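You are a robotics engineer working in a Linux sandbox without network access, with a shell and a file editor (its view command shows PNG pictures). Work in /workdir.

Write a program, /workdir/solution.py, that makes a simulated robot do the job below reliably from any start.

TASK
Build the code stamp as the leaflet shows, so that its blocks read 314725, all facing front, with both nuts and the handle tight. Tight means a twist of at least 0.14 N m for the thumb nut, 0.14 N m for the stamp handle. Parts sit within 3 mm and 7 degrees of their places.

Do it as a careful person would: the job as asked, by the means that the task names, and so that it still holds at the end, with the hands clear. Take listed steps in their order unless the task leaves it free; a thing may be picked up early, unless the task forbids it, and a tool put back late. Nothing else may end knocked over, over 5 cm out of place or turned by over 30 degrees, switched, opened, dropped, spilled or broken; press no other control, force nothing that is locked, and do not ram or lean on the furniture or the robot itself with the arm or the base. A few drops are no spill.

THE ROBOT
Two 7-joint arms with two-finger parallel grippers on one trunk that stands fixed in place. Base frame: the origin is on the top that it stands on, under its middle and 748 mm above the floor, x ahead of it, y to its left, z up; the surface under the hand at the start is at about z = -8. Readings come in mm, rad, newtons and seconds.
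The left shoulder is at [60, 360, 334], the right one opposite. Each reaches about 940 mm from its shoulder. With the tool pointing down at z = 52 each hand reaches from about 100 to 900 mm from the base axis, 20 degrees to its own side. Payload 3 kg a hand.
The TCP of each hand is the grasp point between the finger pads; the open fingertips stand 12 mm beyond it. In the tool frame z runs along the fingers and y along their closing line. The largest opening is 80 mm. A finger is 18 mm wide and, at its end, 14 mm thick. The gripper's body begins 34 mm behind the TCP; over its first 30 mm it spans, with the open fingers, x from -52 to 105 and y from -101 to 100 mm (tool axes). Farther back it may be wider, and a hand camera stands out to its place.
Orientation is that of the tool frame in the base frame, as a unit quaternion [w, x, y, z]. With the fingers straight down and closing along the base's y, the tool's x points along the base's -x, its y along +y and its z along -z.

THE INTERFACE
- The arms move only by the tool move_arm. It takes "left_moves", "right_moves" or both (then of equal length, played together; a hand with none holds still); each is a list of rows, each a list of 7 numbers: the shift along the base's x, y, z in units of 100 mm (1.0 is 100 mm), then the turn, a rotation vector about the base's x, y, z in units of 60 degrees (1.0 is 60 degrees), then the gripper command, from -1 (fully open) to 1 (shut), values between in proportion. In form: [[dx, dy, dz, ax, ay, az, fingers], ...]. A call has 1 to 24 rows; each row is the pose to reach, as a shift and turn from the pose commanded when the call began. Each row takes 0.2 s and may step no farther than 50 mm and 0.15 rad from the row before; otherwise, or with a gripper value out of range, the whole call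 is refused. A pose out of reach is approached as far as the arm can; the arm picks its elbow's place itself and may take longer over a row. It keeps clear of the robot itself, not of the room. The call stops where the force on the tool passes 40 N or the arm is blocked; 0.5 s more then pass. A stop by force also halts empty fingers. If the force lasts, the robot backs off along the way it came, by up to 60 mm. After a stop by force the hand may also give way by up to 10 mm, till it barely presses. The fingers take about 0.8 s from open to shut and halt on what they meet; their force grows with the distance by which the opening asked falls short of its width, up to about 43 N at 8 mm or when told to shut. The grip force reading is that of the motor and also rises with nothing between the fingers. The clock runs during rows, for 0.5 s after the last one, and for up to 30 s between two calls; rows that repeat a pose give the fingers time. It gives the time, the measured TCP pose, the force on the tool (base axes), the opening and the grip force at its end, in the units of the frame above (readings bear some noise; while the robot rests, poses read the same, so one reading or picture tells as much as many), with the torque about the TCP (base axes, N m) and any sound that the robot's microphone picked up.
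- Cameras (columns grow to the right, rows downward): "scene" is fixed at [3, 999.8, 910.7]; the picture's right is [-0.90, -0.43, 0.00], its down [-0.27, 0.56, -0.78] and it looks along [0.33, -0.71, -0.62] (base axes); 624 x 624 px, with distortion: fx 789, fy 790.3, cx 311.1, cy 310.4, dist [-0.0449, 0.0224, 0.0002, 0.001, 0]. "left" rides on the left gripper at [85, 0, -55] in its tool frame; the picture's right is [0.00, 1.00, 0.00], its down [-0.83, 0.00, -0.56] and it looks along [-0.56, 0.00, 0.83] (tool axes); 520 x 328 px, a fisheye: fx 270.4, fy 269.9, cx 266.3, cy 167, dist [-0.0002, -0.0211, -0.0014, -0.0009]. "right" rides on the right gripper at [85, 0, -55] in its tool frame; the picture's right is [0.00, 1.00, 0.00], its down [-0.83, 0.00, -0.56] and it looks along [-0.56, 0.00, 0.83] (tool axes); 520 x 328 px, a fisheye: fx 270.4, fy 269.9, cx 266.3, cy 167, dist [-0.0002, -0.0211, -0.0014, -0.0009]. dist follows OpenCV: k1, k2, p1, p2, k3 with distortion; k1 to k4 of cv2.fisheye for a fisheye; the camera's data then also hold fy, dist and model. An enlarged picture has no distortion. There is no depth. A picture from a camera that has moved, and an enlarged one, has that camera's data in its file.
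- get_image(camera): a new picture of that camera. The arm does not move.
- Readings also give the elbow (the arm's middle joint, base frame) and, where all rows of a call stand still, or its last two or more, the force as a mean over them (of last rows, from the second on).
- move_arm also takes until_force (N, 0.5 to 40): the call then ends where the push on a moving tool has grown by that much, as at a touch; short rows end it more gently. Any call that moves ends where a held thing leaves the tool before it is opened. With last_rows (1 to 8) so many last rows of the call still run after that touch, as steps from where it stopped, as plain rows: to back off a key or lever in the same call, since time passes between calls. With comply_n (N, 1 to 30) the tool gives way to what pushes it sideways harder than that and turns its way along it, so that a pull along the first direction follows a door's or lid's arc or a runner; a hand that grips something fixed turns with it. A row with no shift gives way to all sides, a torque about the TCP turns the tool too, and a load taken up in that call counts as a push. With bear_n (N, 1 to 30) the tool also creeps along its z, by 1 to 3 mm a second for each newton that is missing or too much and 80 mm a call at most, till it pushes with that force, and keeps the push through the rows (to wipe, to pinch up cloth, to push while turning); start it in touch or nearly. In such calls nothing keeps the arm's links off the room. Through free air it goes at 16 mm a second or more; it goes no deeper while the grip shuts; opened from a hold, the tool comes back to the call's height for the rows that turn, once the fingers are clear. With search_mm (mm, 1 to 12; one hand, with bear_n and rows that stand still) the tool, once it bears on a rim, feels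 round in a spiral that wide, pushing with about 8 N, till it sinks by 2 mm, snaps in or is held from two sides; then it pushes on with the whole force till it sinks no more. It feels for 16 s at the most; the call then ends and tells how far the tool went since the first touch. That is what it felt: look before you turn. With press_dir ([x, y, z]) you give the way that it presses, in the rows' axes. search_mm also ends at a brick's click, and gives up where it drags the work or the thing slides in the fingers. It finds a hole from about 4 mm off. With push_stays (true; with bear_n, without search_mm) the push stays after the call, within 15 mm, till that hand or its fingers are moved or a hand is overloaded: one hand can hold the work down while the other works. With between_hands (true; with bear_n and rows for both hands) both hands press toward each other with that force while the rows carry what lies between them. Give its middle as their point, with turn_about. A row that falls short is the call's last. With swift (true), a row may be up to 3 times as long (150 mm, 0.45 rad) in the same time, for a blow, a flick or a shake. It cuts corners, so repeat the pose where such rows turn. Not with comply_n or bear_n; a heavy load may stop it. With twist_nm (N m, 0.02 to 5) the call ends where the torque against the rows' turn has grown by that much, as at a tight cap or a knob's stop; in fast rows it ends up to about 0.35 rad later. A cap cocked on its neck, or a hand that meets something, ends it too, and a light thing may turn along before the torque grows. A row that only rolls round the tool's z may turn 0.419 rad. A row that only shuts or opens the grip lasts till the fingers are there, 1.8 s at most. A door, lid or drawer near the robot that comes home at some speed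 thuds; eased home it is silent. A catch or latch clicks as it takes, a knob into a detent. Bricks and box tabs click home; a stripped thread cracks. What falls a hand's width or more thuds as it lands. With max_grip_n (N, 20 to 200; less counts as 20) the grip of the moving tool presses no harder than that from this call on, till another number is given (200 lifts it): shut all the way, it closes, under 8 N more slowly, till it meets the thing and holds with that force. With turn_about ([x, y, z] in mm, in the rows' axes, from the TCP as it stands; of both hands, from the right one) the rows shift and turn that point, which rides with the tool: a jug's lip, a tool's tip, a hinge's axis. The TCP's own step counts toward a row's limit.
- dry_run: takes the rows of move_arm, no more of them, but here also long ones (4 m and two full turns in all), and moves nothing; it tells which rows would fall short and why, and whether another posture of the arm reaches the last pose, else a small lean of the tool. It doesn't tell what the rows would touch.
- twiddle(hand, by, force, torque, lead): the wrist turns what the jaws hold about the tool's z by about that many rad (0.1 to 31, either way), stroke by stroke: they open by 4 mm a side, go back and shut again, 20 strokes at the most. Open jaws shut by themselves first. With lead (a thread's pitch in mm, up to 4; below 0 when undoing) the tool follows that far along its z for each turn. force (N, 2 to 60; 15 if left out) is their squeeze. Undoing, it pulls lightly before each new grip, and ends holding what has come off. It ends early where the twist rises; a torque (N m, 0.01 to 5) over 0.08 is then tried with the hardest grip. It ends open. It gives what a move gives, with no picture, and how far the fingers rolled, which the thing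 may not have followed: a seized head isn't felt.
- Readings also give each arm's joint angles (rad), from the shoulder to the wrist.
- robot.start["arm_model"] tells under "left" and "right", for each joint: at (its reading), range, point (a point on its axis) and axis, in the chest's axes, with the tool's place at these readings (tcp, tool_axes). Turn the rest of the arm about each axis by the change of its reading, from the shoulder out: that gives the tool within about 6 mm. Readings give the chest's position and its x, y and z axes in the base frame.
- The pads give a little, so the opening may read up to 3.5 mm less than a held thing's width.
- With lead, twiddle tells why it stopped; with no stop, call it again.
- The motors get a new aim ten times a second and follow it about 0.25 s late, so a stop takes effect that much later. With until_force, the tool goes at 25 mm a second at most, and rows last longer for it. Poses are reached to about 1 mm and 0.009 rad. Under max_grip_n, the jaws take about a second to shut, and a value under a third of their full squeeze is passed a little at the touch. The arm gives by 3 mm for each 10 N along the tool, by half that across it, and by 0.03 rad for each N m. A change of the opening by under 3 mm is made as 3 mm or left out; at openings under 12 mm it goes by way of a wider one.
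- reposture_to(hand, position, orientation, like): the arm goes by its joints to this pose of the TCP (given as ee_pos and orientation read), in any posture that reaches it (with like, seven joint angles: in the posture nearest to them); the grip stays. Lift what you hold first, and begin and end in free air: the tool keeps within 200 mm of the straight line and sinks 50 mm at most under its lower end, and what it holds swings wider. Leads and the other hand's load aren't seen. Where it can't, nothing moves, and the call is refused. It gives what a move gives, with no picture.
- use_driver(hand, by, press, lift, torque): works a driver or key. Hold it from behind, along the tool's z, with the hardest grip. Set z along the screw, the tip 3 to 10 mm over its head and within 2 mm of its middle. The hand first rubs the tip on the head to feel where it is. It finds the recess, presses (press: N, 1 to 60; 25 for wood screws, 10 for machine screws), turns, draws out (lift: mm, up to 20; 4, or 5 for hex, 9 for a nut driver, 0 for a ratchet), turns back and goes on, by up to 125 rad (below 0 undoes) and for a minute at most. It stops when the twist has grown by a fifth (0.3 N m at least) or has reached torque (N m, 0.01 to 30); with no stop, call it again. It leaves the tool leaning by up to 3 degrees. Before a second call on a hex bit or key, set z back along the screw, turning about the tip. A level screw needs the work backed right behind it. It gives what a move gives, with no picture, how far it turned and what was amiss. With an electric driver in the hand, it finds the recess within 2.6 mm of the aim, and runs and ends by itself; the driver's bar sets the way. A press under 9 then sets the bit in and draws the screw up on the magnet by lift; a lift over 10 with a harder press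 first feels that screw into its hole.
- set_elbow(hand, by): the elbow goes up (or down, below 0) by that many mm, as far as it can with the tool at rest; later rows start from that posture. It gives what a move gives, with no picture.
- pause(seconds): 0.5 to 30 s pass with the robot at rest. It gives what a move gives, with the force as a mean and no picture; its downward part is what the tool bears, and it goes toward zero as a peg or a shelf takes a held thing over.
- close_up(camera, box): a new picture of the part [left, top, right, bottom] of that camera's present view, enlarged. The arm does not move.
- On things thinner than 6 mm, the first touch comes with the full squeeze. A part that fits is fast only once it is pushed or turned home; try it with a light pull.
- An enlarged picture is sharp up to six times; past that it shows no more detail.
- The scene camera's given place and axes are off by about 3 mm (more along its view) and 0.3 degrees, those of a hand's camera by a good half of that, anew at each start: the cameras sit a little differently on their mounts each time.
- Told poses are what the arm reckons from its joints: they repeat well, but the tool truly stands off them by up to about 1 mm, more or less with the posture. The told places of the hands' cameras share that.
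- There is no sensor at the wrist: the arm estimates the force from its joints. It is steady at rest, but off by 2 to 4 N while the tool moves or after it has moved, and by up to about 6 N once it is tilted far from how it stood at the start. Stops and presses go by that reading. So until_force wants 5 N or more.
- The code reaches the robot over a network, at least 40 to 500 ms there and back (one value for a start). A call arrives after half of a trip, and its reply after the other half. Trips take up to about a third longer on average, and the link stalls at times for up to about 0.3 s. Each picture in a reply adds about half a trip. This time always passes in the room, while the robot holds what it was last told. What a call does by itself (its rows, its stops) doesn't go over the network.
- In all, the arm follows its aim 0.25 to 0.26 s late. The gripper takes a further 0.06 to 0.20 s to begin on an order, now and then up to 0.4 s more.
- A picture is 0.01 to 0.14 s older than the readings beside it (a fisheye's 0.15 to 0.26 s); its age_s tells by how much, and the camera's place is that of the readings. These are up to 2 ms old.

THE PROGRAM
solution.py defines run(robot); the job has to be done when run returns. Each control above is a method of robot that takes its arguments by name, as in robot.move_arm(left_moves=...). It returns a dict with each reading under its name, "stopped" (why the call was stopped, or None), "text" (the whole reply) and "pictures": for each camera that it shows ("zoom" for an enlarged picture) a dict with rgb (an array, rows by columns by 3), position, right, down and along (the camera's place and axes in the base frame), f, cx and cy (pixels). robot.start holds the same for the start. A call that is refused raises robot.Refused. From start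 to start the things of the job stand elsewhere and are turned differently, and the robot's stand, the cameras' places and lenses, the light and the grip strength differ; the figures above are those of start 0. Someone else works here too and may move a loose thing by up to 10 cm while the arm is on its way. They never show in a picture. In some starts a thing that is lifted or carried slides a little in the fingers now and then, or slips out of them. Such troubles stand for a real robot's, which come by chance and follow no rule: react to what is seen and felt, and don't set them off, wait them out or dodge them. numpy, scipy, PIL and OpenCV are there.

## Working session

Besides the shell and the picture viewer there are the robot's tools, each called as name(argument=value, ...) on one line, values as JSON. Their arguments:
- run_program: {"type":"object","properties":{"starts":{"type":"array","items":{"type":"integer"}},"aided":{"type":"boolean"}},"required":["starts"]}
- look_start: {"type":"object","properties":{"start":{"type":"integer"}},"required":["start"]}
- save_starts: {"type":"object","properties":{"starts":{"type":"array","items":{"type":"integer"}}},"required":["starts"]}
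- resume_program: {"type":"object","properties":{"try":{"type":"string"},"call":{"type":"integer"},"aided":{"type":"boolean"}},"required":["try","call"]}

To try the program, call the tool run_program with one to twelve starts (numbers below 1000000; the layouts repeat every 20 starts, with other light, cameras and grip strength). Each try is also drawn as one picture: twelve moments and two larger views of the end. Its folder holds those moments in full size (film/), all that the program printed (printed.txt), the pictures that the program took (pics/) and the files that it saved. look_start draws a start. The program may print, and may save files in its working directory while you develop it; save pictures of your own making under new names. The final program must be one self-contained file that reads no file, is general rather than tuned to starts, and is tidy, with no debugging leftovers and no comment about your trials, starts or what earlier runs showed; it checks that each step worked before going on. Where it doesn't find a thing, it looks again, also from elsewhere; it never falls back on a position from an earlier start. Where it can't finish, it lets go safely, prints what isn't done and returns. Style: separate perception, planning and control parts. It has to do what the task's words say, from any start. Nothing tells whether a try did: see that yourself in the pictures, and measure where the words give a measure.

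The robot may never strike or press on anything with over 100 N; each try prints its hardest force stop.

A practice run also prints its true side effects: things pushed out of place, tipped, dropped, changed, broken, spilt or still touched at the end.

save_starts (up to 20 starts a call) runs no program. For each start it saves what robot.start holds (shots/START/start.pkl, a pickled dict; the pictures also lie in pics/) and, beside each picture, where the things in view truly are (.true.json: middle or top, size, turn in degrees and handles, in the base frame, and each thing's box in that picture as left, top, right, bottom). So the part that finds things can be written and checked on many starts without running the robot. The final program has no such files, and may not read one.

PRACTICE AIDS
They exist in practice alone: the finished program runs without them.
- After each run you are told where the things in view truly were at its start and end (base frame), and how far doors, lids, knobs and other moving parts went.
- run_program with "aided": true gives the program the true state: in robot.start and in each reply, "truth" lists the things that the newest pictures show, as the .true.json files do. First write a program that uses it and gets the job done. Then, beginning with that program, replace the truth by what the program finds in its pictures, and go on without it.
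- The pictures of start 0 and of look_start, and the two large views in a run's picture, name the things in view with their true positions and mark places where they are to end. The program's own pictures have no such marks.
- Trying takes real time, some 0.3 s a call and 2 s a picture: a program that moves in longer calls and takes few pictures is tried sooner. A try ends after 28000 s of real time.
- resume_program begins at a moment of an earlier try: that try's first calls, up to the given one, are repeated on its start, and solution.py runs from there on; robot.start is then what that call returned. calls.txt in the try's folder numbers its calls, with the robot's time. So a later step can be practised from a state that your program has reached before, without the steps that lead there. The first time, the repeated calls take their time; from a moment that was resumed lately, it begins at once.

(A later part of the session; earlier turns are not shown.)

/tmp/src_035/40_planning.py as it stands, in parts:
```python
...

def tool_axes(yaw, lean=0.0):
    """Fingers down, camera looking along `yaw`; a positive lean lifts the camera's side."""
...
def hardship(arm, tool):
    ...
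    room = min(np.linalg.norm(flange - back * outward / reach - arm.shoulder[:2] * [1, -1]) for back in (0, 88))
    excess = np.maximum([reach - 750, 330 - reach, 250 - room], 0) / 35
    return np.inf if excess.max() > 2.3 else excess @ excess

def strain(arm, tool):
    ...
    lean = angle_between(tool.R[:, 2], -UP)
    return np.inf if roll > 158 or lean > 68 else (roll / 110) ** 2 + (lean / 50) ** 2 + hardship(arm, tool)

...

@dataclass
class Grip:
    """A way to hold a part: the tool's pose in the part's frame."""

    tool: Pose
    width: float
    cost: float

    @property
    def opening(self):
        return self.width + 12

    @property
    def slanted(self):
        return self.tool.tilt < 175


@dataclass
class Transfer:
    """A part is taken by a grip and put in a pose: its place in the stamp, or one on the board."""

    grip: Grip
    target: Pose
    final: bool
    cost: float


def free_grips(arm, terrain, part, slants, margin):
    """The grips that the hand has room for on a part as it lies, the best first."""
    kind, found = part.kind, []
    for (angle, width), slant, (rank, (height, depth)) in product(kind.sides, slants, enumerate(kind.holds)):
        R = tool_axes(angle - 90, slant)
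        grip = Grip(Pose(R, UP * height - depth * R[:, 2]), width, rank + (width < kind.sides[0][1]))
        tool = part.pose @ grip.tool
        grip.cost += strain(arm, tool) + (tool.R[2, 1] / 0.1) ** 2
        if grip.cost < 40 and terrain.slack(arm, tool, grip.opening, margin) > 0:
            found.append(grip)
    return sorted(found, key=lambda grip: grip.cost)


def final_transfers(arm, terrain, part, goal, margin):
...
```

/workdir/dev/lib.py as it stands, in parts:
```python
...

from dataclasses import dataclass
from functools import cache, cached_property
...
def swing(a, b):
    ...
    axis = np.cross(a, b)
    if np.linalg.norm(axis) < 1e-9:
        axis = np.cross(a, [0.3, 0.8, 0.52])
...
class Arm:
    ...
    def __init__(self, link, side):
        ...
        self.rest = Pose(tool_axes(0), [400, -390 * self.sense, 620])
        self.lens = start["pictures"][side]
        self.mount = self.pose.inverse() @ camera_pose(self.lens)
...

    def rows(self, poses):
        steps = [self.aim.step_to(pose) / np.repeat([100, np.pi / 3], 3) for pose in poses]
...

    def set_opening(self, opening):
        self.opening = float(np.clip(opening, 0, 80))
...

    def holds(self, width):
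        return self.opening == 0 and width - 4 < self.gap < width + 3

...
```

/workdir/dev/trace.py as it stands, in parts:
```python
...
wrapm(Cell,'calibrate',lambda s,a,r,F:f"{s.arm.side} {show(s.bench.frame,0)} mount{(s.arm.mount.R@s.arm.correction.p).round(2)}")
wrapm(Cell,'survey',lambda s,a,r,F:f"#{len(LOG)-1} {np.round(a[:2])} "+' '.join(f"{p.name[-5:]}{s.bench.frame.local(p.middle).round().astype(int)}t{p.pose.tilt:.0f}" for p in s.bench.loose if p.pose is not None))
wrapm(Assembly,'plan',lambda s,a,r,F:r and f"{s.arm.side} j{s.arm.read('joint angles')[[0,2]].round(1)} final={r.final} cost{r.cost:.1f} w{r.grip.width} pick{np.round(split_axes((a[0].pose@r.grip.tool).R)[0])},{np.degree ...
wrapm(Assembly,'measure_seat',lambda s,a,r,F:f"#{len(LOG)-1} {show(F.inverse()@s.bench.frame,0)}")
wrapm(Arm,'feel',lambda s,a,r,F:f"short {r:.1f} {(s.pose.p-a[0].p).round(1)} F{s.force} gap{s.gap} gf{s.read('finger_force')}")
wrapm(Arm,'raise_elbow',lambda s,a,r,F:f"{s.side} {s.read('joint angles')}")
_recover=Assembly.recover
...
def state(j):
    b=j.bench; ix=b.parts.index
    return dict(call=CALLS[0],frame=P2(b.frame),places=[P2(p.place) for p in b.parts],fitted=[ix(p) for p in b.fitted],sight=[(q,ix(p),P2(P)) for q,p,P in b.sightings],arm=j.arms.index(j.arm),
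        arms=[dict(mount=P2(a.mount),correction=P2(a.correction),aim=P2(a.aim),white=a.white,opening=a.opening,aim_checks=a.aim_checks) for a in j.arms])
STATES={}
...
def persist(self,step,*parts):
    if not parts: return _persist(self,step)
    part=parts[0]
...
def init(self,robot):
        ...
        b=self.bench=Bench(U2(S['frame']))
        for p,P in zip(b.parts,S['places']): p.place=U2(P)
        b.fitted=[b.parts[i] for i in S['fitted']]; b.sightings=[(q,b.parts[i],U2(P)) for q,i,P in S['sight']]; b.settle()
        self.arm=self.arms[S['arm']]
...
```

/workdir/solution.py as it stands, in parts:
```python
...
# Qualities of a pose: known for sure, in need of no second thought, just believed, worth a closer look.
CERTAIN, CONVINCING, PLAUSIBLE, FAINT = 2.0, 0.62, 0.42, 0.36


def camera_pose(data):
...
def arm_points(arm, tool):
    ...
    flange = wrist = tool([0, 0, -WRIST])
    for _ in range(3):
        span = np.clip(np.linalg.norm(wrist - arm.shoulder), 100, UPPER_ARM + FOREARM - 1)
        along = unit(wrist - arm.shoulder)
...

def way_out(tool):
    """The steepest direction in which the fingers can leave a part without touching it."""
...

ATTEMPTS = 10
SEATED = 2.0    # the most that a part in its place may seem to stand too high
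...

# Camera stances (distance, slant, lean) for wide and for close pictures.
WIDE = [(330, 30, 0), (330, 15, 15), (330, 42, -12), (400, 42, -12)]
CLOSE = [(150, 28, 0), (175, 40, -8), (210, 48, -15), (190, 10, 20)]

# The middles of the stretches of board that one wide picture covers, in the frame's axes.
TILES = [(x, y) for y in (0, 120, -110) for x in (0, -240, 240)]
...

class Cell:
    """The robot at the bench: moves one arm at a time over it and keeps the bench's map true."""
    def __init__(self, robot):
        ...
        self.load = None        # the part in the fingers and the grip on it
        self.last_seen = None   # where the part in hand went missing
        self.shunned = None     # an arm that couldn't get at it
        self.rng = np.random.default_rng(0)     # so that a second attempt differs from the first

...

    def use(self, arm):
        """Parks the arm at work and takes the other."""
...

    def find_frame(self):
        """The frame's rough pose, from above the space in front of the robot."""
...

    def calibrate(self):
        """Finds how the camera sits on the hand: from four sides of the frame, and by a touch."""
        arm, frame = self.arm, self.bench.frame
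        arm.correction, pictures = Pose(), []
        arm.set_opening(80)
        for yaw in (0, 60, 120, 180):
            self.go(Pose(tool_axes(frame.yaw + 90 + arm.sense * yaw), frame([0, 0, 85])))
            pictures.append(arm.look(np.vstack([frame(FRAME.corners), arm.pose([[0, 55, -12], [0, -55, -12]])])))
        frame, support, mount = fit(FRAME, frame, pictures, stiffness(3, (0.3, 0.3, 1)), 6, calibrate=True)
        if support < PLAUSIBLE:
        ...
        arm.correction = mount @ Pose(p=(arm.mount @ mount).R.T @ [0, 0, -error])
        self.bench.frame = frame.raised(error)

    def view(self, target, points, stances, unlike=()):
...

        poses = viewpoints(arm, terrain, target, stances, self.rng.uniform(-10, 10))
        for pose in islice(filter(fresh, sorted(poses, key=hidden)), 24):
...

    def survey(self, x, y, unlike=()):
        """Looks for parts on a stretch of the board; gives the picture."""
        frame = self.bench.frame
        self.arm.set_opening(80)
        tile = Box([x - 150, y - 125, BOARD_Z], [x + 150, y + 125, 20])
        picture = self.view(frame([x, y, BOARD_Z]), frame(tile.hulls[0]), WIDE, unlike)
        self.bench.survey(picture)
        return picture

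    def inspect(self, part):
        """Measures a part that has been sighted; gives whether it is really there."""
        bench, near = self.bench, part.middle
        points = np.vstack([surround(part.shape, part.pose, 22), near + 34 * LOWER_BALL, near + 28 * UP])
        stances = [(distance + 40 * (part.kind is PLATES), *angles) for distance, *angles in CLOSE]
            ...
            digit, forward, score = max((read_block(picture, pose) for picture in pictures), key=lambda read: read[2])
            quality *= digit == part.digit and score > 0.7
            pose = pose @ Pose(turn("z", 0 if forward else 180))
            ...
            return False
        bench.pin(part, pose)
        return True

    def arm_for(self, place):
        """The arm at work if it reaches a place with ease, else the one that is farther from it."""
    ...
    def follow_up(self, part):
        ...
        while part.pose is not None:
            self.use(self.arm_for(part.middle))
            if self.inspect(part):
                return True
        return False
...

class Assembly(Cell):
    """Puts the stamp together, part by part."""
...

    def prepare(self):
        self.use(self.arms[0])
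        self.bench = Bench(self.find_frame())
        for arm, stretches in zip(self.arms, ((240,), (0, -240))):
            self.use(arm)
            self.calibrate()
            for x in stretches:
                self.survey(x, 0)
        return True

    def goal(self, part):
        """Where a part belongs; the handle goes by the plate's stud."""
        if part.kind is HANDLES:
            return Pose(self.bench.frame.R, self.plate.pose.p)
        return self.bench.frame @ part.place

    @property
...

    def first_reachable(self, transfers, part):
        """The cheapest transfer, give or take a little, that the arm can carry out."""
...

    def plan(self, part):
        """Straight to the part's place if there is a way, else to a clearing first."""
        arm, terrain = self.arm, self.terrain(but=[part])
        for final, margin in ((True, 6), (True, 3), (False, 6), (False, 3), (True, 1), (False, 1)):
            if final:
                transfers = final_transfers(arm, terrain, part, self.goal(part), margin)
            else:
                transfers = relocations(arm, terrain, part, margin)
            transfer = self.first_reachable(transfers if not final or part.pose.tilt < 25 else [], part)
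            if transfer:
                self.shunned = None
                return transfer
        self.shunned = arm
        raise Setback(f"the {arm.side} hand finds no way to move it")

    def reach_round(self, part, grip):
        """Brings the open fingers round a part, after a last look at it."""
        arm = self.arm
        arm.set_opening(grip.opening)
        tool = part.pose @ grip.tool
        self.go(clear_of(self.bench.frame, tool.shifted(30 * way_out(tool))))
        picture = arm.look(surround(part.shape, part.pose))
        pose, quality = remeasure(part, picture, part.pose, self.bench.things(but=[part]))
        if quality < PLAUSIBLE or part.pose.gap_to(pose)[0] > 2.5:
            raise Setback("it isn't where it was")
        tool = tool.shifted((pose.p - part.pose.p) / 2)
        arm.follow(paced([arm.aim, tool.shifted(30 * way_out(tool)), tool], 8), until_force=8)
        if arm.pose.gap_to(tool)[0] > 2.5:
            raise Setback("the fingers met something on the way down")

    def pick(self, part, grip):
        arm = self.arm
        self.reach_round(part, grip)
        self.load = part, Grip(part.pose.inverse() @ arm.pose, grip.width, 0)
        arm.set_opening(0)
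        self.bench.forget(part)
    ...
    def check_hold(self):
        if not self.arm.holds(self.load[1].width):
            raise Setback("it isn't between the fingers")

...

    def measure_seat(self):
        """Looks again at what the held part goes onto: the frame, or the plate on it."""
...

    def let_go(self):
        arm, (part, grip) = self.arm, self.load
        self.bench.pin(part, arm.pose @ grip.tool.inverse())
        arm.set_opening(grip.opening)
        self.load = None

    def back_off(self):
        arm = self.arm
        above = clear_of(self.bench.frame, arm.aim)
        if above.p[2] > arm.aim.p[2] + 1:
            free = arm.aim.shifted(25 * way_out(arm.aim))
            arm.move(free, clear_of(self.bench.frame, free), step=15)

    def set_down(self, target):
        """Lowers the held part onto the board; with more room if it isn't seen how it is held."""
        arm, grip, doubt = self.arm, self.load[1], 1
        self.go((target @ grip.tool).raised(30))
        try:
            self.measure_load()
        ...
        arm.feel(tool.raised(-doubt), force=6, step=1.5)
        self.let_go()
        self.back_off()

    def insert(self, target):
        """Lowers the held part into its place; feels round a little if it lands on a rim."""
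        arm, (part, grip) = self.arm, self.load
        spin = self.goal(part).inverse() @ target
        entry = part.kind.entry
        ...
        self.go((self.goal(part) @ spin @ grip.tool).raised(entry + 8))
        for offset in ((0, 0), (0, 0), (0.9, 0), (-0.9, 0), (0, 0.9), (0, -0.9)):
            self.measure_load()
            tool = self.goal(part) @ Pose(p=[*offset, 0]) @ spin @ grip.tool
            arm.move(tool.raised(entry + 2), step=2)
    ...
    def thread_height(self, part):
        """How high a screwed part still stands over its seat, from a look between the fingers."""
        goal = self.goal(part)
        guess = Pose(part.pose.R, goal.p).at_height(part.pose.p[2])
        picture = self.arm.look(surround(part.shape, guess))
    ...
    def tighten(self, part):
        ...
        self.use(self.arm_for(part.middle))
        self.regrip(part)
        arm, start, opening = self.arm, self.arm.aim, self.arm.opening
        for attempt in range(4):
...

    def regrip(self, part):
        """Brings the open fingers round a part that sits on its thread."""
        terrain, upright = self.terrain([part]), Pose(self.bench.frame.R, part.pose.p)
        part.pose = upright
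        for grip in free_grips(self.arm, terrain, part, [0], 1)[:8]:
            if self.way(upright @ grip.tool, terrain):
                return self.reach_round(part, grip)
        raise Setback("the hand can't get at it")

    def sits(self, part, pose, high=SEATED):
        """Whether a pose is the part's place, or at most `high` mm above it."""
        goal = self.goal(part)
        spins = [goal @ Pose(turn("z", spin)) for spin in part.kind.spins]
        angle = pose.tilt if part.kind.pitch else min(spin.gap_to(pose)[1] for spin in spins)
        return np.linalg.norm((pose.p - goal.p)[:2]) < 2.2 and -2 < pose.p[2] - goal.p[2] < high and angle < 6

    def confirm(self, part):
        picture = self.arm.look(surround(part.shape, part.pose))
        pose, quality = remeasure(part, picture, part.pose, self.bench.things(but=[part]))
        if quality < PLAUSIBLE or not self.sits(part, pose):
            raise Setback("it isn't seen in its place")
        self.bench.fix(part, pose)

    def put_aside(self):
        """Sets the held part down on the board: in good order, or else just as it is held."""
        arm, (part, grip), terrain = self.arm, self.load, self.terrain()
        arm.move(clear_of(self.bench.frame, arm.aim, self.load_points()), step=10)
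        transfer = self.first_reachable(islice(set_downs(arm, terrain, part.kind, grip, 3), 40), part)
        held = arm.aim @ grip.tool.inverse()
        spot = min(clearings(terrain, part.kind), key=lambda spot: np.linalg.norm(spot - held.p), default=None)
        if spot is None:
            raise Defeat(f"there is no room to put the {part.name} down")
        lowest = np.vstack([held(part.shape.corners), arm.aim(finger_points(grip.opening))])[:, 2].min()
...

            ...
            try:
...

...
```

View /tmp/m.png

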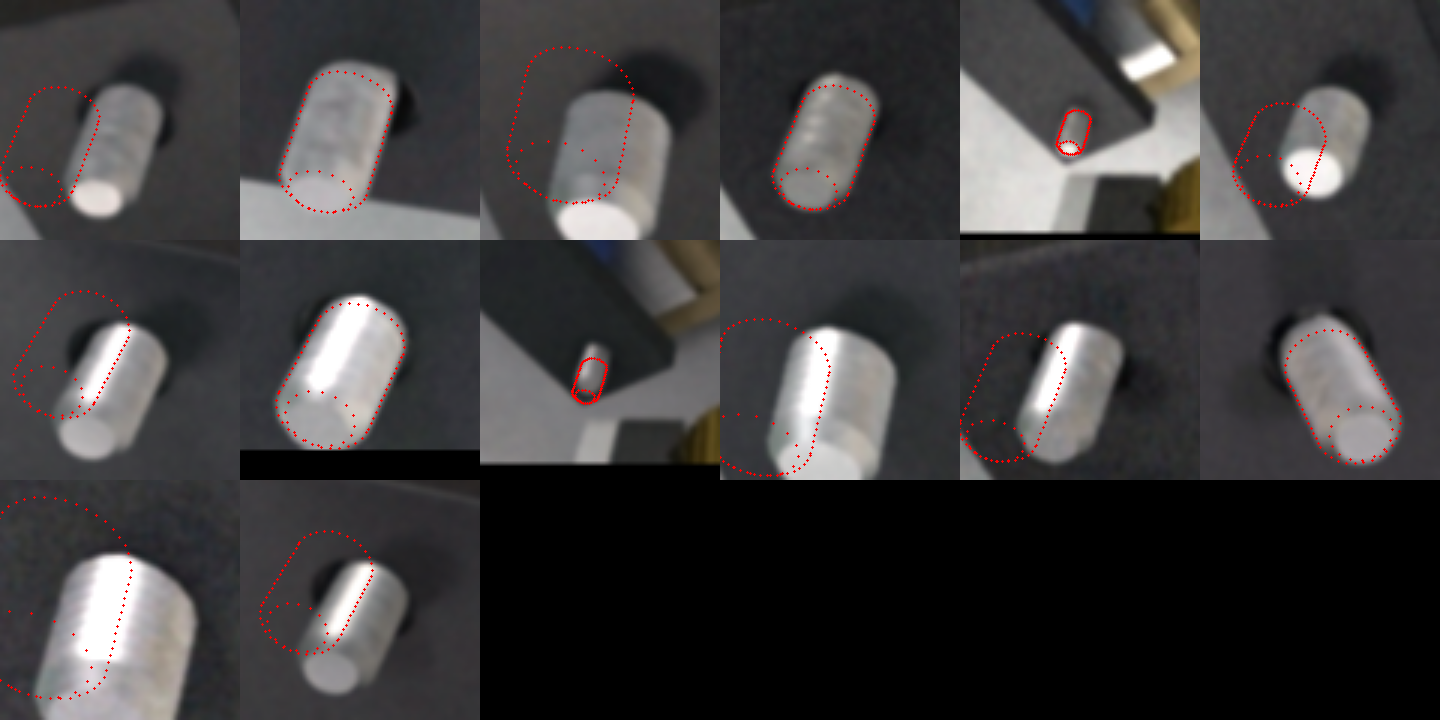

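```bash
cd /workdir && PYTHONPATH=dev python3 - <<'E'
from ed import *
between(M,"# The ends of a post and of the stud","# The kit's board",'''# The ends of the posts and of the stud that stand out of the plate, by their x in the frame.
THREADS = {x: Shape([Lathe([(radius, PLATE_TOP - 4), (radius, POST_TOP - 0.9), (radius - 0.8, POST_TOP)], (x, 0), 0.6)],
                    unseen=[Box([x - 12, -14, PLATE_TOP - 8], [x + 12, 14, PLATE_TOP + 1])])
           for x, radius in ((POSTS_X[0], 3), (POSTS_X[1], 3), (0, 4))}

''')
between(M,"@dataclass(eq=False)\nclass Kind","# The tool frame with",'''@dataclass(eq=False)
class Kind:
    """What parts of one kind have in common; all in the part's own frame."""

    shape: Shape
    rests: list     # directions that can point up when it lies on the board, upright first
    topples: list   # for each of these, the tilt from which it still settles there
    sides: list     # ways to close the fingers on it: (angle about z, width)
    holds: list     # (height of the spot between the pads, how far that lies beyond the TCP)
    entry: float    # how far above its place it meets the pocket, post or stud
    pitch: float = 0.0


ALL_ROUND = list(range(0, 360, 15))
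BLOCKS = Kind(BLOCK, [UP, [1, 0, 0], [0, 1, 0], -UP], [4, 24, 20, 0],
              [(90, 24), (270, 24), (0, 17), (180, 17)], [(8.5, 6), (9, 9), (12, 9)], entry=17)
PLATES = Kind(PLATE, [UP], [28], [(90, 28), (270, 28)], [(-4, 6), (-4, 10)], entry=18)
NUTS = Kind(NUT, [UP, [0, 1, 0], -UP], [26, 10, 0],
            [(angle, 26) for angle in ALL_ROUND], [(2, 4.5), (2, 8), (-1, 8)], entry=10, pitch=1.0)
HANDLES = Kind(HANDLE, [UP, [0, 0.994, 0.108]], [0, 16],
               [(angle, 36) for angle in ALL_ROUND], [(53.5, 3), (53.5, 7)], entry=10, pitch=1.25)

# The turns about z that leave a part as it was.
SPINS = {BLOCKS: [0], PLATES: [0, 180], NUTS: ALL_ROUND[::2], HANDLES: ALL_ROUND[::2]}


''')
# ---------- perception
sub(P,'''        guesses = [guess for guess in guesses if cover.share(guess) > 0.6]
        if guesses:
            found.append(best_fit(part, [cover], guesses, stiffness((4, 4, 1), (2, 2, 10)), hiders))
''','''        fits = [best_fit(part, [cover], [guess], stiffness((4, 4, 1), (2, 2, 10)), hiders)
                for guess in guesses if cover.share(guess) > 0.6]
        fits = [(pose, quality * (1 if pose.tilt < 30 else 0.87)) for pose, quality in fits]
        found += sorted(fits, key=lambda result: -result[1])[:1]
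''')
sub(P,'''def measure_held(''','''def measure_thread(thread, picture, frame):
    """The frame's pose that puts the end of a post or stud where it is seen; and its quality."""
    guesses = [frame.shifted([x, y, 0]) for x, y in product((0, -3, 3), repeat=2)]
    fits = [fit(thread, guess, [picture], stiffness((4, 4, 0.01), 0.001), 2)[:2] for guess in guesses]
    return max(fits, key=lambda result: result[1] - 0.02 * frame.gap_to(result[0])[0])


def measure_held(''')
between(P,"    def survey(self, picture, tile):",None,'''    def within(self, tile, part, pose):
        return tile.distance(self.frame.local(pose(part.shape.middle))) < 0

    def survey(self, picture, tile):
        """Adds what a wide picture shows on a tile; older sightings that it doesn't bear out fade."""
        def borne_out(part, pose):
            return part.paint and Cover(picture, part, pose.p, hiders).share(pose) > 0.6

        hiders = self.things(but=self.loose)
        old = [(min(quality, CONVINCING) * 0.7 if self.within(tile, part, pose) and not borne_out(part, pose)
                else quality, part, pose) for quality, part, pose in self.sightings if part not in self.fitted]
        new = [(quality, part, pose) for part in self.loose for pose, quality in spot(part, picture, self.frame, hiders)
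               if quality > FAINT and self.within(tile, part, pose)]
        self.sightings = []
        for quality, part, pose in sorted(old + new, key=lambda sighting: -sighting[0]):
            if all(seen is not part or pose.gap_to(better)[0] > 12 for _, seen, better in self.sightings):
                self.sightings.append((quality, part, pose))
        self.settle()

    def candidates(self, part, tile):
        """Where on a tile a part has been sighted, the likeliest place first."""
        found = [(quality + 0.2 * (pose is part.pose), pose) for quality, seen, pose in self.sightings
                 if seen is part and self.within(tile, part, pose)]
        return [pose for _, pose in sorted(found, key=lambda candidate: -candidate[0])]
''')
sub(P,'''    def within(self, tile''','''    def doubt(self, part):
        """The part may have come out of its place."""
        del self.fitted[part]
        self.pin(part, part.pose)

    def within(self, tile''')
sub(P,'''        self.fitted.pop(part, None)
''','')

# ---------- planning
sub(L,'''    excess = np.maximum([reach - 750, 330 - reach, 250 - room], 0) / 35
''','''    excess = np.maximum([reach - 750, 345 - reach, 250 - room], 0) / [35, 20, 35]
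''')
between(L,"@dataclass\nclass Grip",None,'''@dataclass
class Grip:
    """A way to hold a part: the tool's pose in the part's frame. Taken askew, it is wider by `play`."""

    tool: Pose
    width: float
    cost: float
    play: float = 0.0

    @property
    def opening(self):
        return self.width + self.play + 12

    @property
    def slanted(self):
        return self.tool.tilt < 175


@dataclass
class Transfer:
    """A part is taken by a grip and put in a pose: its place in the stamp, or one on the board."""

    grip: Grip
    target: Pose
    final: bool
    cost: float


def square_grips(part, slants):
    """Grips with the pads flat on the part; a fallen part may also be taken a little above its middle."""
    lifts = (0, 3.5) if part.pose.tilt > 45 else (0,)
    for (angle, width), slant in product(part.kind.sides, slants):
        R = tool_axes(angle - 90, slant)
        slope = part.pose.R[2] @ R[:, 1]
        for (rank, (height, depth)), lift in product(enumerate(part.kind.holds), lifts):
            cost = rank + lift / 2 + (width < part.kind.sides[0][1]) + (slope / 0.1) ** 2
            yield Grip(Pose(R, UP * height + lift * part.pose.R[2] - depth * R[:, 2]), width, cost)


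def rough_grips(part):
    """Grips that are up to 30 degrees askew: good enough to get a part out of a tight corner."""
    spot = UP * part.kind.holds[0][0]
    normals = np.array([turn("z", angle)[:, 0] for angle, _ in part.kind.sides])
    for yaw, lean, roll in product(ALL_ROUND, range(-45, 46, 15), (0, -12, 12, -24, 24)):
        R = part.pose.R.T @ tool_axes(yaw, lean) @ turn("x", roll)
        side = np.argmax(normals @ R[:, 1])
        skew, width = angle_between(normals[side], R[:, 1]), part.kind.sides[side][1]
        if skew < (13 if part.kind is PLATES else 31):
            for rank, depth in enumerate((7, 11, 14)):
                yield Grip(Pose(R, spot - depth * R[:, 2]), width, 2 * rank + (skew / 10) ** 2, 1 + skew // 4)


def free_grips(arm, terrain, part, grips, margin):
    """Those of the grips that the hand has room for on a part as it lies, the best first."""
    rated = [replace(grip, cost=grip.cost + strain(arm, part.pose @ grip.tool))
             for grip in grips if grip.cost < 40 and part.pose.R[2] @ grip.tool.R[:, 2] < 0]
    for grip in sorted(rated, key=lambda grip: grip.cost):
        if grip.cost < 40 and terrain.slack(arm, part.pose @ grip.tool, grip.opening, margin) > 0:
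            yield grip


def final_transfers(arm, terrain, part, margin):
    """Ways to take a part straight to its place."""
    targets = [terrain.frame @ part.place @ Pose(turn("z", spin)) for spin in SPINS[part.kind]]
    grips = [grip for grip in square_grips(part, (0, 15, -15, 25, -25))
             if grip.width == part.kind.sides[0][1] and part.pose.tilt < 25]
    for grip in islice(free_grips(arm, terrain, part, grips, margin), 80):
        costs = [strain(arm, target @ grip.tool) + grip.slanted / 2 for target in targets]
        for k in np.argsort(costs)[:3]:
            if costs[k] < np.inf and all(terrain.slack(arm, targets[k] @ grip.tool, gap, 1) > 0
                                         for gap in (grip.width, grip.opening)):
                yield Transfer(grip, targets[k], True, grip.cost + costs[k])


def clearings(terrain, kind):
    """Spots on the bare board with room for a part and the fingers round it, the handiest first."""
    half = max(45, kind.shape.radius + 15)
    patch = Box([-half, -45, 0], [half, 45, 0]).surface(5.0)
    spots = [np.array([x, y, BOARD_Z]) for x, y in product(range(-180, 181, 45), (75, 110, -75))]
    spots.sort(key=lambda spot: np.linalg.norm((terrain.frame(spot) - HUB)[:2]) + 150 * (spot[1] > 100))
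    return [terrain.frame(spot) for spot in spots if terrain.room(terrain.frame(patch + spot), 1) > -1][:8]


def landings(kind, grip, lying):
    """Orientations in which a held part may be let go, with their costs: upright, on its side, or as it lay."""
    held = DOWN @ grip.tool.R.T
    for (face, up), sign in product(enumerate(kind.rests), (1, -1)):
        if grip.play or np.allclose(up, -UP) or (face == 0 and sign < 0):
            continue
        tip = to_rotvec(swing(held @ (unit(up) * [sign, sign, 1]), UP))
        for ease in {0, kind.topples[face] / 2, kind.topples[face]}:
            if np.radians(ease) <= np.linalg.norm(tip):
                yield from_rotvec(tip - unit(tip) * np.radians(ease)) @ held, 20 * (face > 0) + ease / 20
    yield lying, 50


def set_downs(arm, terrain, kind, grip, lying, margin):
    """Ways to let a held part go in a clearing."""
    frame, spots = terrain.frame, clearings(terrain, kind)
    for R, cost in landings(kind, grip, lying):
        pose = Pose(R, UP * resting_height(kind.shape, R) - R @ kind.shape.middle)
        tool = pose @ grip.tool
        drop = max(0, 1.5 - tool(finger_points(grip.opening))[:, 2].min(), 3.5 - tool(HAND_POINTS)[:, 2].min())
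        if tool.tilt < 180 - MOST_LEAN or drop > (kind.topples[0] / 7 if cost < 20 else 4):
            continue
        transfers = []
        for (rank, spot), yaw in product(enumerate(spots), range(0, 360, 20)):
            target = Pose(turn("z", yaw), spot + UP * drop) @ pose
            askew = 0 if kind.pitch else min(abs(wrap(target.yaw + spin - frame.yaw)) for spin in SPINS[kind])
            extra = strain(arm, target @ grip.tool) + rank / 4 + askew / (10 if kind is PLATES else 90)
            transfers.append(Transfer(grip, target, False, grip.cost + cost + extra))
        transfers.sort(key=lambda transfer: transfer.cost)
        yield from islice((transfer for transfer in transfers[:40] if transfer.cost < np.inf
                           and terrain.slack(arm, transfer.target @ grip.tool, grip.opening, margin) > 0), 4)


def relocations(arm, terrain, part, margin):
    """Ways to move a part to a clearing, standing it up if it has fallen over."""
    grips = list(free_grips(arm, terrain, part, square_grips(part, range(-175, 181, 5)), margin))
    steep = [grip for grip in grips if grip.tool.tilt > 180 - MOST_LEAN - part.kind.topples[0]]
    for grip in steep[:40] + [grip for grip in grips if grip not in steep][:60]:
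        yield from set_downs(arm, terrain, part.kind, grip, part.pose.R, margin)


def extrications(arm, terrain, part, margin):
    """Ways to lift a part that can't be taken squarely over to a clearing."""
    for grip in islice(free_grips(arm, terrain, part, rough_grips(part), margin), 24):
        yield from set_downs(arm, terrain, part.kind, grip, part.pose.R, margin)


# Ways to move a part with the room (mm) that they leave round the fingers, in order of preference.
TACTICS = [(final_transfers, 6), (final_transfers, 3), (relocations, 6), (relocations, 3), (extrications, 4),
           (final_transfers, 1), (relocations, 1), (extrications, 1)]
''')
sub(L,"roll > 158 or lean > 68","roll > 158 or lean > MOST_LEAN")
sub(L,'''def tool_axes(''','''MOST_LEAN = 68.0

# With the TCP here, either upper arm stands upright and can turn about itself while the hand rests.
HUB = np.array([360.0, 0.0, 200.0])
HUB_JOINTS = [0.87, 0.0, 0.0, 2.48, 0.0, 0.69, -0.69]


def tool_axes(''')
sub(H,"import dataclass","import dataclass, replace")
sub(G,'''    if np.linalg.norm(axis) < 1e-9:''','''    if np.linalg.norm(axis) < 1e-9:''')

# ---------- control
sub(C,'''        self.lens = start''','''        self.hub = Pose(tool_axes(90 * self.sense), HUB)
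        self.offset = np.zeros(3)   # where this arm finds things, against where the other does
        self.lens = start''')
sub(C,'''    def rows(self, poses):''','''    @property
    def twist(self):
        """How far (degrees) the upper arm is turned about itself."""
        return abs(np.degrees(self.read("joint angles")[2]))

    def rows(self, poses):''')
sub(C,'''    def set_opening(self''','''    def untwist(self):
        """Takes up the plain posture at the hub, from a pose in free air near it."""
        self.raise_elbow()
        x, y, z, w = Rotation.from_matrix(self.hub.R).as_quat().tolist()
        self.link.call("reposture_to", hand=self.side, position=HUB.tolist(), orientation=[w, x, y, z], like=HUB_JOINTS)
        self.lose_aim()

    def set_opening(self''')
sub(C,'''    def holds(self, width):
        return self.opening == 0 and width - 4 < self.gap < width + 3''','''    def holds(self, grip):
        return self.opening == 0 and grip.width - 4 - grip.play < self.gap < grip.width + 3 + grip.play''')
E
sed -i 's/@dataclass\nclass Grip/X/' src/40_planning.py; grep -n "dataclass" src/40_planning.py
```

```text
172:@dataclass
190:@dataclass
```

```bash
cd /workdir && PYTHONPATH=dev python3 - <<'E'
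from ed import *
sub(L,"@dataclass\nclass Grip","@dataclass(eq=False)\nclass Grip")
sub(J,"ATTEMPTS = 10","ATTEMPTS = 16")
sub(J,'''class Cell:''','''def tile_at(x, y):
    return Box([x - 150, y - 125, TABLE_Z], [x + 150, y + 125, 40])


class Cell:''')
between(J,"    def use(self, arm):","    def find_frame(self):",'''    def untangle(self, tolerated=45):
        """Near its base an arm twists up and runs out of joint travel; this undoes that."""
        arm = self.arm
        if arm.twist >= tolerated:
            try:
                self.go(arm.hub)
            except Setback:
                arm.follow(paced([arm.aim, arm.aim.at_height(HUB[2] + 50)], 40))
            arm.untwist()

    def use(self, arm):
        """Parks the arm at work and takes the other."""
        if arm is not self.arm:
            self.untangle()
            self.go(self.arm.rest)
            self.arm.raise_elbow()
            if self.bench:
                self.bench.move_frame(self.bench.frame.shifted(arm.offset - self.arm.offset))
            self.arm = arm
            self.untangle(tolerated=0)

''')
sub(J,'''        arm.correction, pictures = Pose(), []
        arm.set_opening(80)
''','''        arm.correction, pictures = Pose(), []
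        arm.set_opening(80)
        self.untangle()
''')
sub(J,"stiffness(3, (0.3, 0.3, 1)), 6, calibrate","stiffness(3, (0.15, 0.15, 1)), 6, calibrate")
sub(J,"        self.bench.frame = frame.raised(error)\n","        self.bench.move_frame(frame.raised(error))\n")
sub(J,'''        poses = viewpoints(arm''','''        self.untangle()
        poses = viewpoints(arm''')
between(J,"    def survey(self, x, y","    def inspect(self",'''    def survey(self, x, y, unlike=()):
        """Looks for parts on a stretch of the board; gives the picture."""
        frame, tile = self.bench.frame, tile_at(x, y)
        self.arm.set_opening(80)
        picture = self.view(frame([x, y, BOARD_Z]), frame(tile.hulls[0]), WIDE, unlike)
        self.bench.survey(picture, tile)
        return picture

''')
sub(J,'''    def inspect(self, part):
        """Measures a part that has been sighted; gives whether it is really there."""
        bench, near = self.bench, part.middle
''','''    def inspect(self, part, sighting):
        """Measures a part that has been sighted; gives whether it is really there."""
        bench, near = self.bench, sighting(part.shape.middle)
        self.use(self.arm_for(near, part))
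        bench.presume(part, sighting)
''')
between(J,"    def arm_for(self, place):","class Assembly",'''    def arm_for(self, place, part):
        """The arm that best gets at a place; if it can be, one that also reaches the part's goal."""
        def leeway(arm, point):
            reach = np.linalg.norm((point - arm.shoulder)[:2])
            return min(reach - 310, 920 - reach)

        arms = [arm for arm in self.arms if arm is not self.shunned]
        arms = [arm for arm in arms if min(leeway(arm, place), leeway(arm, self.bench.goal(part).p)) > 0] or arms
        if self.arm in arms and leeway(self.arm, place) > 60:
            return self.arm
        return max(arms, key=lambda arm: leeway(arm, place))

    def find(self, part):
        """Finds and measures a part: outwards from where it was last seen, then from other sides."""
        bench = self.bench
        near = np.clip(bench.frame.local(self.last_seen)[:2], [-300, -100], [300, 120])
        seen = {tile: [] for tile in sorted([tuple(near), *TILES], key=lambda tile: np.linalg.norm(tile - near))}
        for tile in list(seen) * 2:
            self.use(self.arm_for(bench.frame([*tile, 0]), part))
            seen[tile].append(self.survey(*tile, seen[tile]))
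            while sightings := bench.candidates(part, tile_at(*tile)):
                if self.inspect(part, sightings[0]):
                    return
        raise Defeat(f"the {part.name} wasn't found")


''')
between(J,"    def prepare(self):","    def first_reachable",'''    def prepare(self):
        """Finds the frame, calibrates both cameras on it and takes stock of the parts."""
        left, right = self.arms
        self.use(left)
        self.bench = Bench(self.find_frame())
        self.calibrate()
        self.survey(240, 0)
        by_left = self.bench.frame.p
        self.use(right)
        self.calibrate()
        right.offset = self.bench.frame.p - by_left
        self.survey(0, 0)
        self.survey(-240, 0)
        return True

''')
between(J,"    def plan(self, part):","    def pick(self",'''    def plan(self, part):
        """Straight to the part's place if there is a way, else to a clearing first."""
        self.untangle()
        arm, terrain = self.arm, self.terrain(but=[part])
        for tactic, margin in TACTICS:
            if transfer := self.first_reachable(tactic(arm, terrain, part, margin), part):
                self.shunned = None
                return transfer
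        self.shunned = arm
        raise Setback(f"the {arm.side} hand finds no way to move it")

    def reach_round(self, part, grip):
        """Brings the open fingers round a part, after a last look at it."""
        arm, bench = self.arm, self.bench
        arm.set_opening(grip.opening)
        for tolerance in (1.2, 1.8, 2.5):
            tool = part.pose @ grip.tool
            self.go(clear_of(bench.frame, tool.shifted(30 * way_out(tool))))
            picture = arm.look(surround(part.shape, part.pose))
            pose, quality = remeasure(part, picture, part.pose, bench.things(but=[part]))
            if quality < PLAUSIBLE or part.pose.gap_to(pose)[1] > 6:
                raise Setback("it isn't where it was")
            shift = pose.p - part.pose.p
            steady = np.linalg.norm(shift) < tolerance
            bench.pin(part, part.pose.shifted(shift / 2 if steady else shift))
            if steady:
                break
        else:
            raise Setback("its place can't be made out")
        tool = part.pose @ grip.tool
        arm.follow(paced([arm.aim, tool.shifted(30 * way_out(tool)), tool], 8), until_force=8)
        if arm.pose.gap_to(tool)[0] > 2.5:
            raise Setback("the fingers met something on the way down")

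''')
sub(J,"Grip(part.pose.inverse() @ arm.pose, grip.width, 0)","replace(grip, tool=part.pose.inverse() @ arm.pose)")
sub(J,"if not self.arm.holds(self.load[1].width):","if not self.arm.holds(self.load[1]):")
between(J,"    def measure_seat(self):","    def let_go",'''    def measure_seat(self, tool):
        """Looks again at what the held part goes onto, from beside the pose in which it is let go."""
        arm, bench, (part, grip) = self.arm, self.bench, self.load
        frame, above = bench.frame, clear_of(bench.frame, tool, self.load_points())
        if part.kind.pitch:
            thread = THREADS[part.place.p[0]]
            self.go(peering(arm, above, frame(thread.middle)))
            found, quality = measure_thread(thread, arm.look(surround(thread, frame, 20)), frame)
        else:
            self.go(above.shifted(45 * frame.R[:, 1]))
            hiders = [*bench.things(but=[FRAME, part]), (arm.pose @ grip.tool.inverse(), part.shape)]
            prior = stiffness((2, 2, 0.05), (0.02, 0.02, 0.2))
            found, quality, _ = fit(FRAME, frame, [arm.look(frame(FRAME.corners))], prior, 3, None, hiders)
        if quality < (CONVINCING if part.kind.pitch else 0.3):
            self.frame_in_doubt = True
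            raise Setback("the frame isn't where it was")
        bench.move_frame(found)

''')
between(J,"    def back_off(self):","    def set_down",'''    def back_off(self):
        arm, frame = self.arm, self.bench.frame
        if clear_of(frame, arm.aim.raised(-40)).p[2] > arm.aim.p[2] - 39:
            free = arm.aim.shifted(30 * way_out(arm.aim))
            arm.move(free, clear_of(frame, free), step=15)

''')
sub(J,'''        arm, grip, doubt = self.arm, self.load[1], 1
        self.go((target @ grip.tool).raised(30))
''','''        arm, grip = self.arm, self.load[1]
        doubt = 1 + grip.play / 2
        self.go((target @ grip.tool).raised(30))
''')
between(J,"        spin = self.goal(part).inverse() @ target","        for offset in",'''        bench, entry = self.bench, part.kind.entry
        spin = bench.goal(part).inverse() @ target
        self.measure_seat(target @ grip.tool)
        self.go((bench.goal(part) @ spin @ grip.tool).raised(entry + 8))
''')
sub(J,"tool = self.goal(part) @ Pose(p=[*offset","tool = bench.goal(part) @ Pose(p=[*offset")
sub(J,'''        goal = self.goal(part)
        guess''','''        goal = self.bench.goal(part)
        guess''')
sub(J,'''        self.use(self.arm_for(part.middle))
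        self.regrip(part)
        arm, start''','''        self.regrip(part)
        arm, start''')
between(J,"    def regrip(self, part):","    def put_aside",'''    def regrip(self, part):
        """Brings the open fingers round a part that sits on its thread."""
        self.use(self.arm_for(part.middle, part))
        self.untangle()
        terrain = self.terrain(but=[part])
        self.bench.pin(part, Pose(self.bench.frame.R, part.pose.p))
        for grip in islice(free_grips(self.arm, terrain, part, square_grips(part, [0]), 1), 8):
            if self.way(part.pose @ grip.tool, terrain):
                return self.reach_round(part, grip)
        self.shunned = self.arm
        raise Setback("the hand can't get at it")

    def sits(self, part, pose, high=SEATED):
        """Whether a pose is the part's place, or at most `high` mm above it."""
        goal = self.bench.goal(part)
        spins = [goal @ Pose(turn("z", spin)) for spin in SPINS[part.kind]]
        angle = pose.tilt if part.kind.pitch else min(spin.gap_to(pose)[1] for spin in spins)
        return np.linalg.norm((pose.p - goal.p)[:2]) < 2.5 and -2.5 < pose.p[2] - goal.p[2] < high and angle < 6

    def seen_in_place(self, part, picture):
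        """The part's pose if the picture shows it in its place and the right way round, else None."""
        pose, quality = remeasure(part, picture, part.pose, self.bench.things(but=[part]))
        if part.digit:
            *reading, score = read_block(picture, pose)
            quality *= reading == [part.digit, True] or score < LEGIBLE
        return pose if quality > PLAUSIBLE and self.sits(part, pose) else None

    def confirm(self, part):
        pose = self.seen_in_place(part, self.arm.look(surround(part.shape, part.pose)))
        if pose is None:
            raise Setback("it isn't seen in its place")
        self.bench.fix(part, pose)

    def proofread(self):
        """Looks over the row of blocks once more before the plate hides it."""
        frame = self.bench.frame
        self.arm.set_opening(80)
        picture = self.view(frame(15 * UP), surround(FRAME, frame), OVERHEAD)
        for part in [part for part in self.bench.fitted if self.seen_in_place(part, picture) is None]:
            self.bench.doubt(part)
        return True

''')
sub(J,"islice(set_downs(arm, terrain, part.kind, grip, 3), 40), part)\n        held = arm.aim @ grip.tool.inverse()\n","set_downs(arm, terrain, part.kind, grip, held.R, 3), part)\n")
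sub(J,"        transfer = self.first_reachable(set_downs(","        held = arm.aim @ grip.tool.inverse()\n        transfer = self.first_reachable(set_downs(")
sub(J,"arm.holds(self.load[1].width):\n                    self.put","arm.holds(self.load[1]):\n                    self.put")
sub(J,'''        raise Defeat(f"the {arm.side} hand can't get clear")''','''        if self.load:
            raise Defeat(f"the {self.load[0].name} can't be put down")''')
sub(J,"            if threaded and transfer.grip.slanted:","            if threaded and (transfer.grip.slanted or hardship(self.arm, self.arm.aim) > 0.5):")
between(J,"    def persist(self","    def undone",'''    def persist(self, step, *parts):
        """Repeats a step until it has worked."""
        title = " ".join([step.__name__, *(f"the {part.name}" for part in parts)])
        self.last_seen = next((part.middle for part in parts if part.pose is not None), HUB)
        self.shunned = None
        for _ in range(ATTEMPTS):
            try:
                if self.frame_in_doubt:
                    self.refind_frame()
                if step(*parts):
                    return
            except (Setback, ValueError, cv2.error) as setback:
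                print(f"Trying to {title}: {setback}")
                if self.bench:
                    self.recover()
        raise Defeat(f"all attempts to {title} failed")

    def build(self):
        self.persist(self.prepare)
        *blocks, plate, left_nut, right_nut, handle = self.bench.wanted
        for _ in range(3):
            if missing := [block for block in blocks if block not in self.bench.fitted]:
                for block in missing:
                    self.persist(self.install, block)
                self.persist(self.proofread)
        for part in (*blocks, plate, left_nut, right_nut):
            if part not in self.bench.fitted:
                self.persist(self.install, part)
        for nut in (right_nut, left_nut, right_nut):
            self.persist(self.tighten, nut)
        self.persist(self.install, handle)
        self.persist(self.tighten, handle)

''')
between(J,"        for _ in range(3):\n            if missing","        for part in (*blocks, plate",'''        for block in blocks:
            self.persist(self.install, block)
        self.persist(self.proofread)
''')
sub(J,'''                elif self.load:
''','''                elif self.load:
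                    self.last_seen = arm.pose.p
''')
sub(J,'''        self.bench.pin(part, arm.pose @ grip.tool.inverse())
''','''        self.bench.pin(part, arm.pose @ grip.tool.inverse())
        self.last_seen = part.middle
''')
sub(J,'''        bench.pin(part, pose)
        return True
''','''        bench.pin(part, pose)
        self.last_seen = part.middle
        return True
''')
sub(J,"# where the part in hand went missing","# where the part being fitted was last")
sub(J,'''        self.rng = np.random.default_rng(0)     # so''','''        self.frame_in_doubt = False
        self.rng = np.random.default_rng(0)     # so''')
sub(J,'''    def calibrate(self):''','''    def refind_frame(self):
        """Measures the frame afresh, as the board that it sits on may have been shifted."""
        bench, old = self.bench, self.bench.frame
        self.arm.set_opening(80)
        pictures = [self.view(old.p, surround(FRAME, old, 40), OVERHEAD)]
        pictures.append(self.view(old.p, surround(FRAME, old, 40), OVERHEAD, pictures))
        frame, quality = measure_stamp(pictures, old, bench.fitted)
        if quality > PLAUSIBLE:
            bench.move_frame(frame)
        self.frame_in_doubt = False

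    def calibrate(self):''')
sub(J,"digit == part.digit and score > 0.7","digit == part.digit and score > LEGIBLE")
sub(J,"(190, 10, 20)]\n","(190, 10, 20)]\nOVERHEAD = [(210, 25, 0), (240, 15, 10)]\n")
sub(J,"for wide and for close pictures.","for pictures of the board, of one part and of the stamp.")
sub(P,"CERTAIN, CONVINCING, PLAUSIBLE, FAINT = 2.0, 0.62, 0.42, 0.36\n","CERTAIN, CONVINCING, PLAUSIBLE, FAINT = 2.0, 0.62, 0.42, 0.36\nLEGIBLE = 0.72\n")
sub(L,'''def way_out(''','''def peering(arm, tool, point):
    """The pose shifted level, so that the camera sees a point past the fingers and their load."""
    offset, sight = point - tool(arm.mount.p), tool.R @ [-0.32, 0, 1]
    return tool.shifted(offset - sight * offset[2] / sight[2])


def way_out(''')
sub(P,'''def measure_held(''','''def measure_stamp(pictures, frame, fitted):
    """The pose of the frame with parts fitted to it, which may have slid a few cm; and its quality."""
    stamp = Shape(FRAME.drawn[:3] + [Box(part.place(solid.low), part.place(solid.high), solid.bevel, 3.0)
                                     for part in fitted for solid in part.shape.solids[:1] if not part.kind.pitch],
                  FRAME.drawn[3:], FRAME.solids[3:])
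    hiders = [(part.pose, part.shape) for part in fitted if part.kind.pitch]
    guesses = [frame @ Pose(p=[x, y, 0]) for x, y in product((0, -8, 8, -16, 16), repeat=2)]
    prior = stiffness((8, 8, 0.05), (0.02, 0.02, 4))
    return max((fit(stamp, guess, pictures, prior, 5, None, hiders)[:2] for guess in guesses), key=lambda result: result[1])


def measure_held(''')
sub(J,'''            self.let_go()
        self.go(self.arm.rest)''','''            self.let_go()
        if self.bench:
            self.back_off()
        self.untangle()
        self.go(self.arm.rest)''')
# shim
sub(T,"places=[P2(p.place) for p in b.parts],fitted=[ix(p) for p in b.fitted]","fitted={ix(p):h for p,h in b.fitted.items()},tight=[ix(p) for p in j.tight]")
sub(T,"        for p,P in zip(b.parts,S['places']): p.place=U2(P)\n","        self.tight={b.parts[i] for i in S['tight']}\n")
sub(T,"b.fitted=[b.parts[i] for i in S['fitted']]","b.fitted={b.parts[i]:h for i,h in S['fitted'].items()}")
sub(T,"white=a.white,opening","white=a.white,offset=a.offset,opening")
sub(T,"wrapm(Arm,'raise_elbow',lambda s,a,r,F:f\"{s.side} {s.read('joint angles')}\")","""_untwist=Arm.untwist
def untwist(s):
    q=s.read('joint angles')[:3]; _untwist(s); say(' untwist',s.side,q.round(1),s.read('joint angles').round(1))
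Arm.untwist=untwist
wrapf('measure_thread',lambda a,r:f"q{r[1]:.2f}")
wrapf('measure_stamp',lambda a,r:f"{show(r[0])} q{r[1]:.2f}")
_read=read_block
def read_block(*a):
    r=_read(*a)
    if r[2]<.8: say('   read',r[0],r[1],round(float(r[2]),2))
    return r""")
sub(T,"w{r.grip.width} pick","w{r.grip.width}+{r.grip.play:.0f} pick")
sub(T,"    if not parts: return _persist(self,step)","    if not parts: return _persist(self,step) if STEP[0]+1!=SKIP[0] and STEP[0]>=SKIP[0] else None")
sub(T,"for p in s.bench.loose if p.pose is not None))","for p in s.bench.loose if p.pose is not None and s.bench.within(tile_at(*a[:2]),p,p.pose)).replace('ock ',''))")
E
python3 dev/build.py; python3 -m pyflakes solution.py 2>&1 | head; grep -n "self.goal\|self.plate\|\.spins\|\.topple\b" src/*.py
```

```text
2119 lines
python3.13: No module named pyflakes
src/30_perception.py:592:            part.pose = self.goal(part).raised(self.fitted[part]) if part in self.fitted else None
src/30_perception.py:615:            offset = pose.p - self.goal(part).p
src/30_perception.py:624:        self.fitted[part] = pose.p[2] - self.goal(part).p[2]
```

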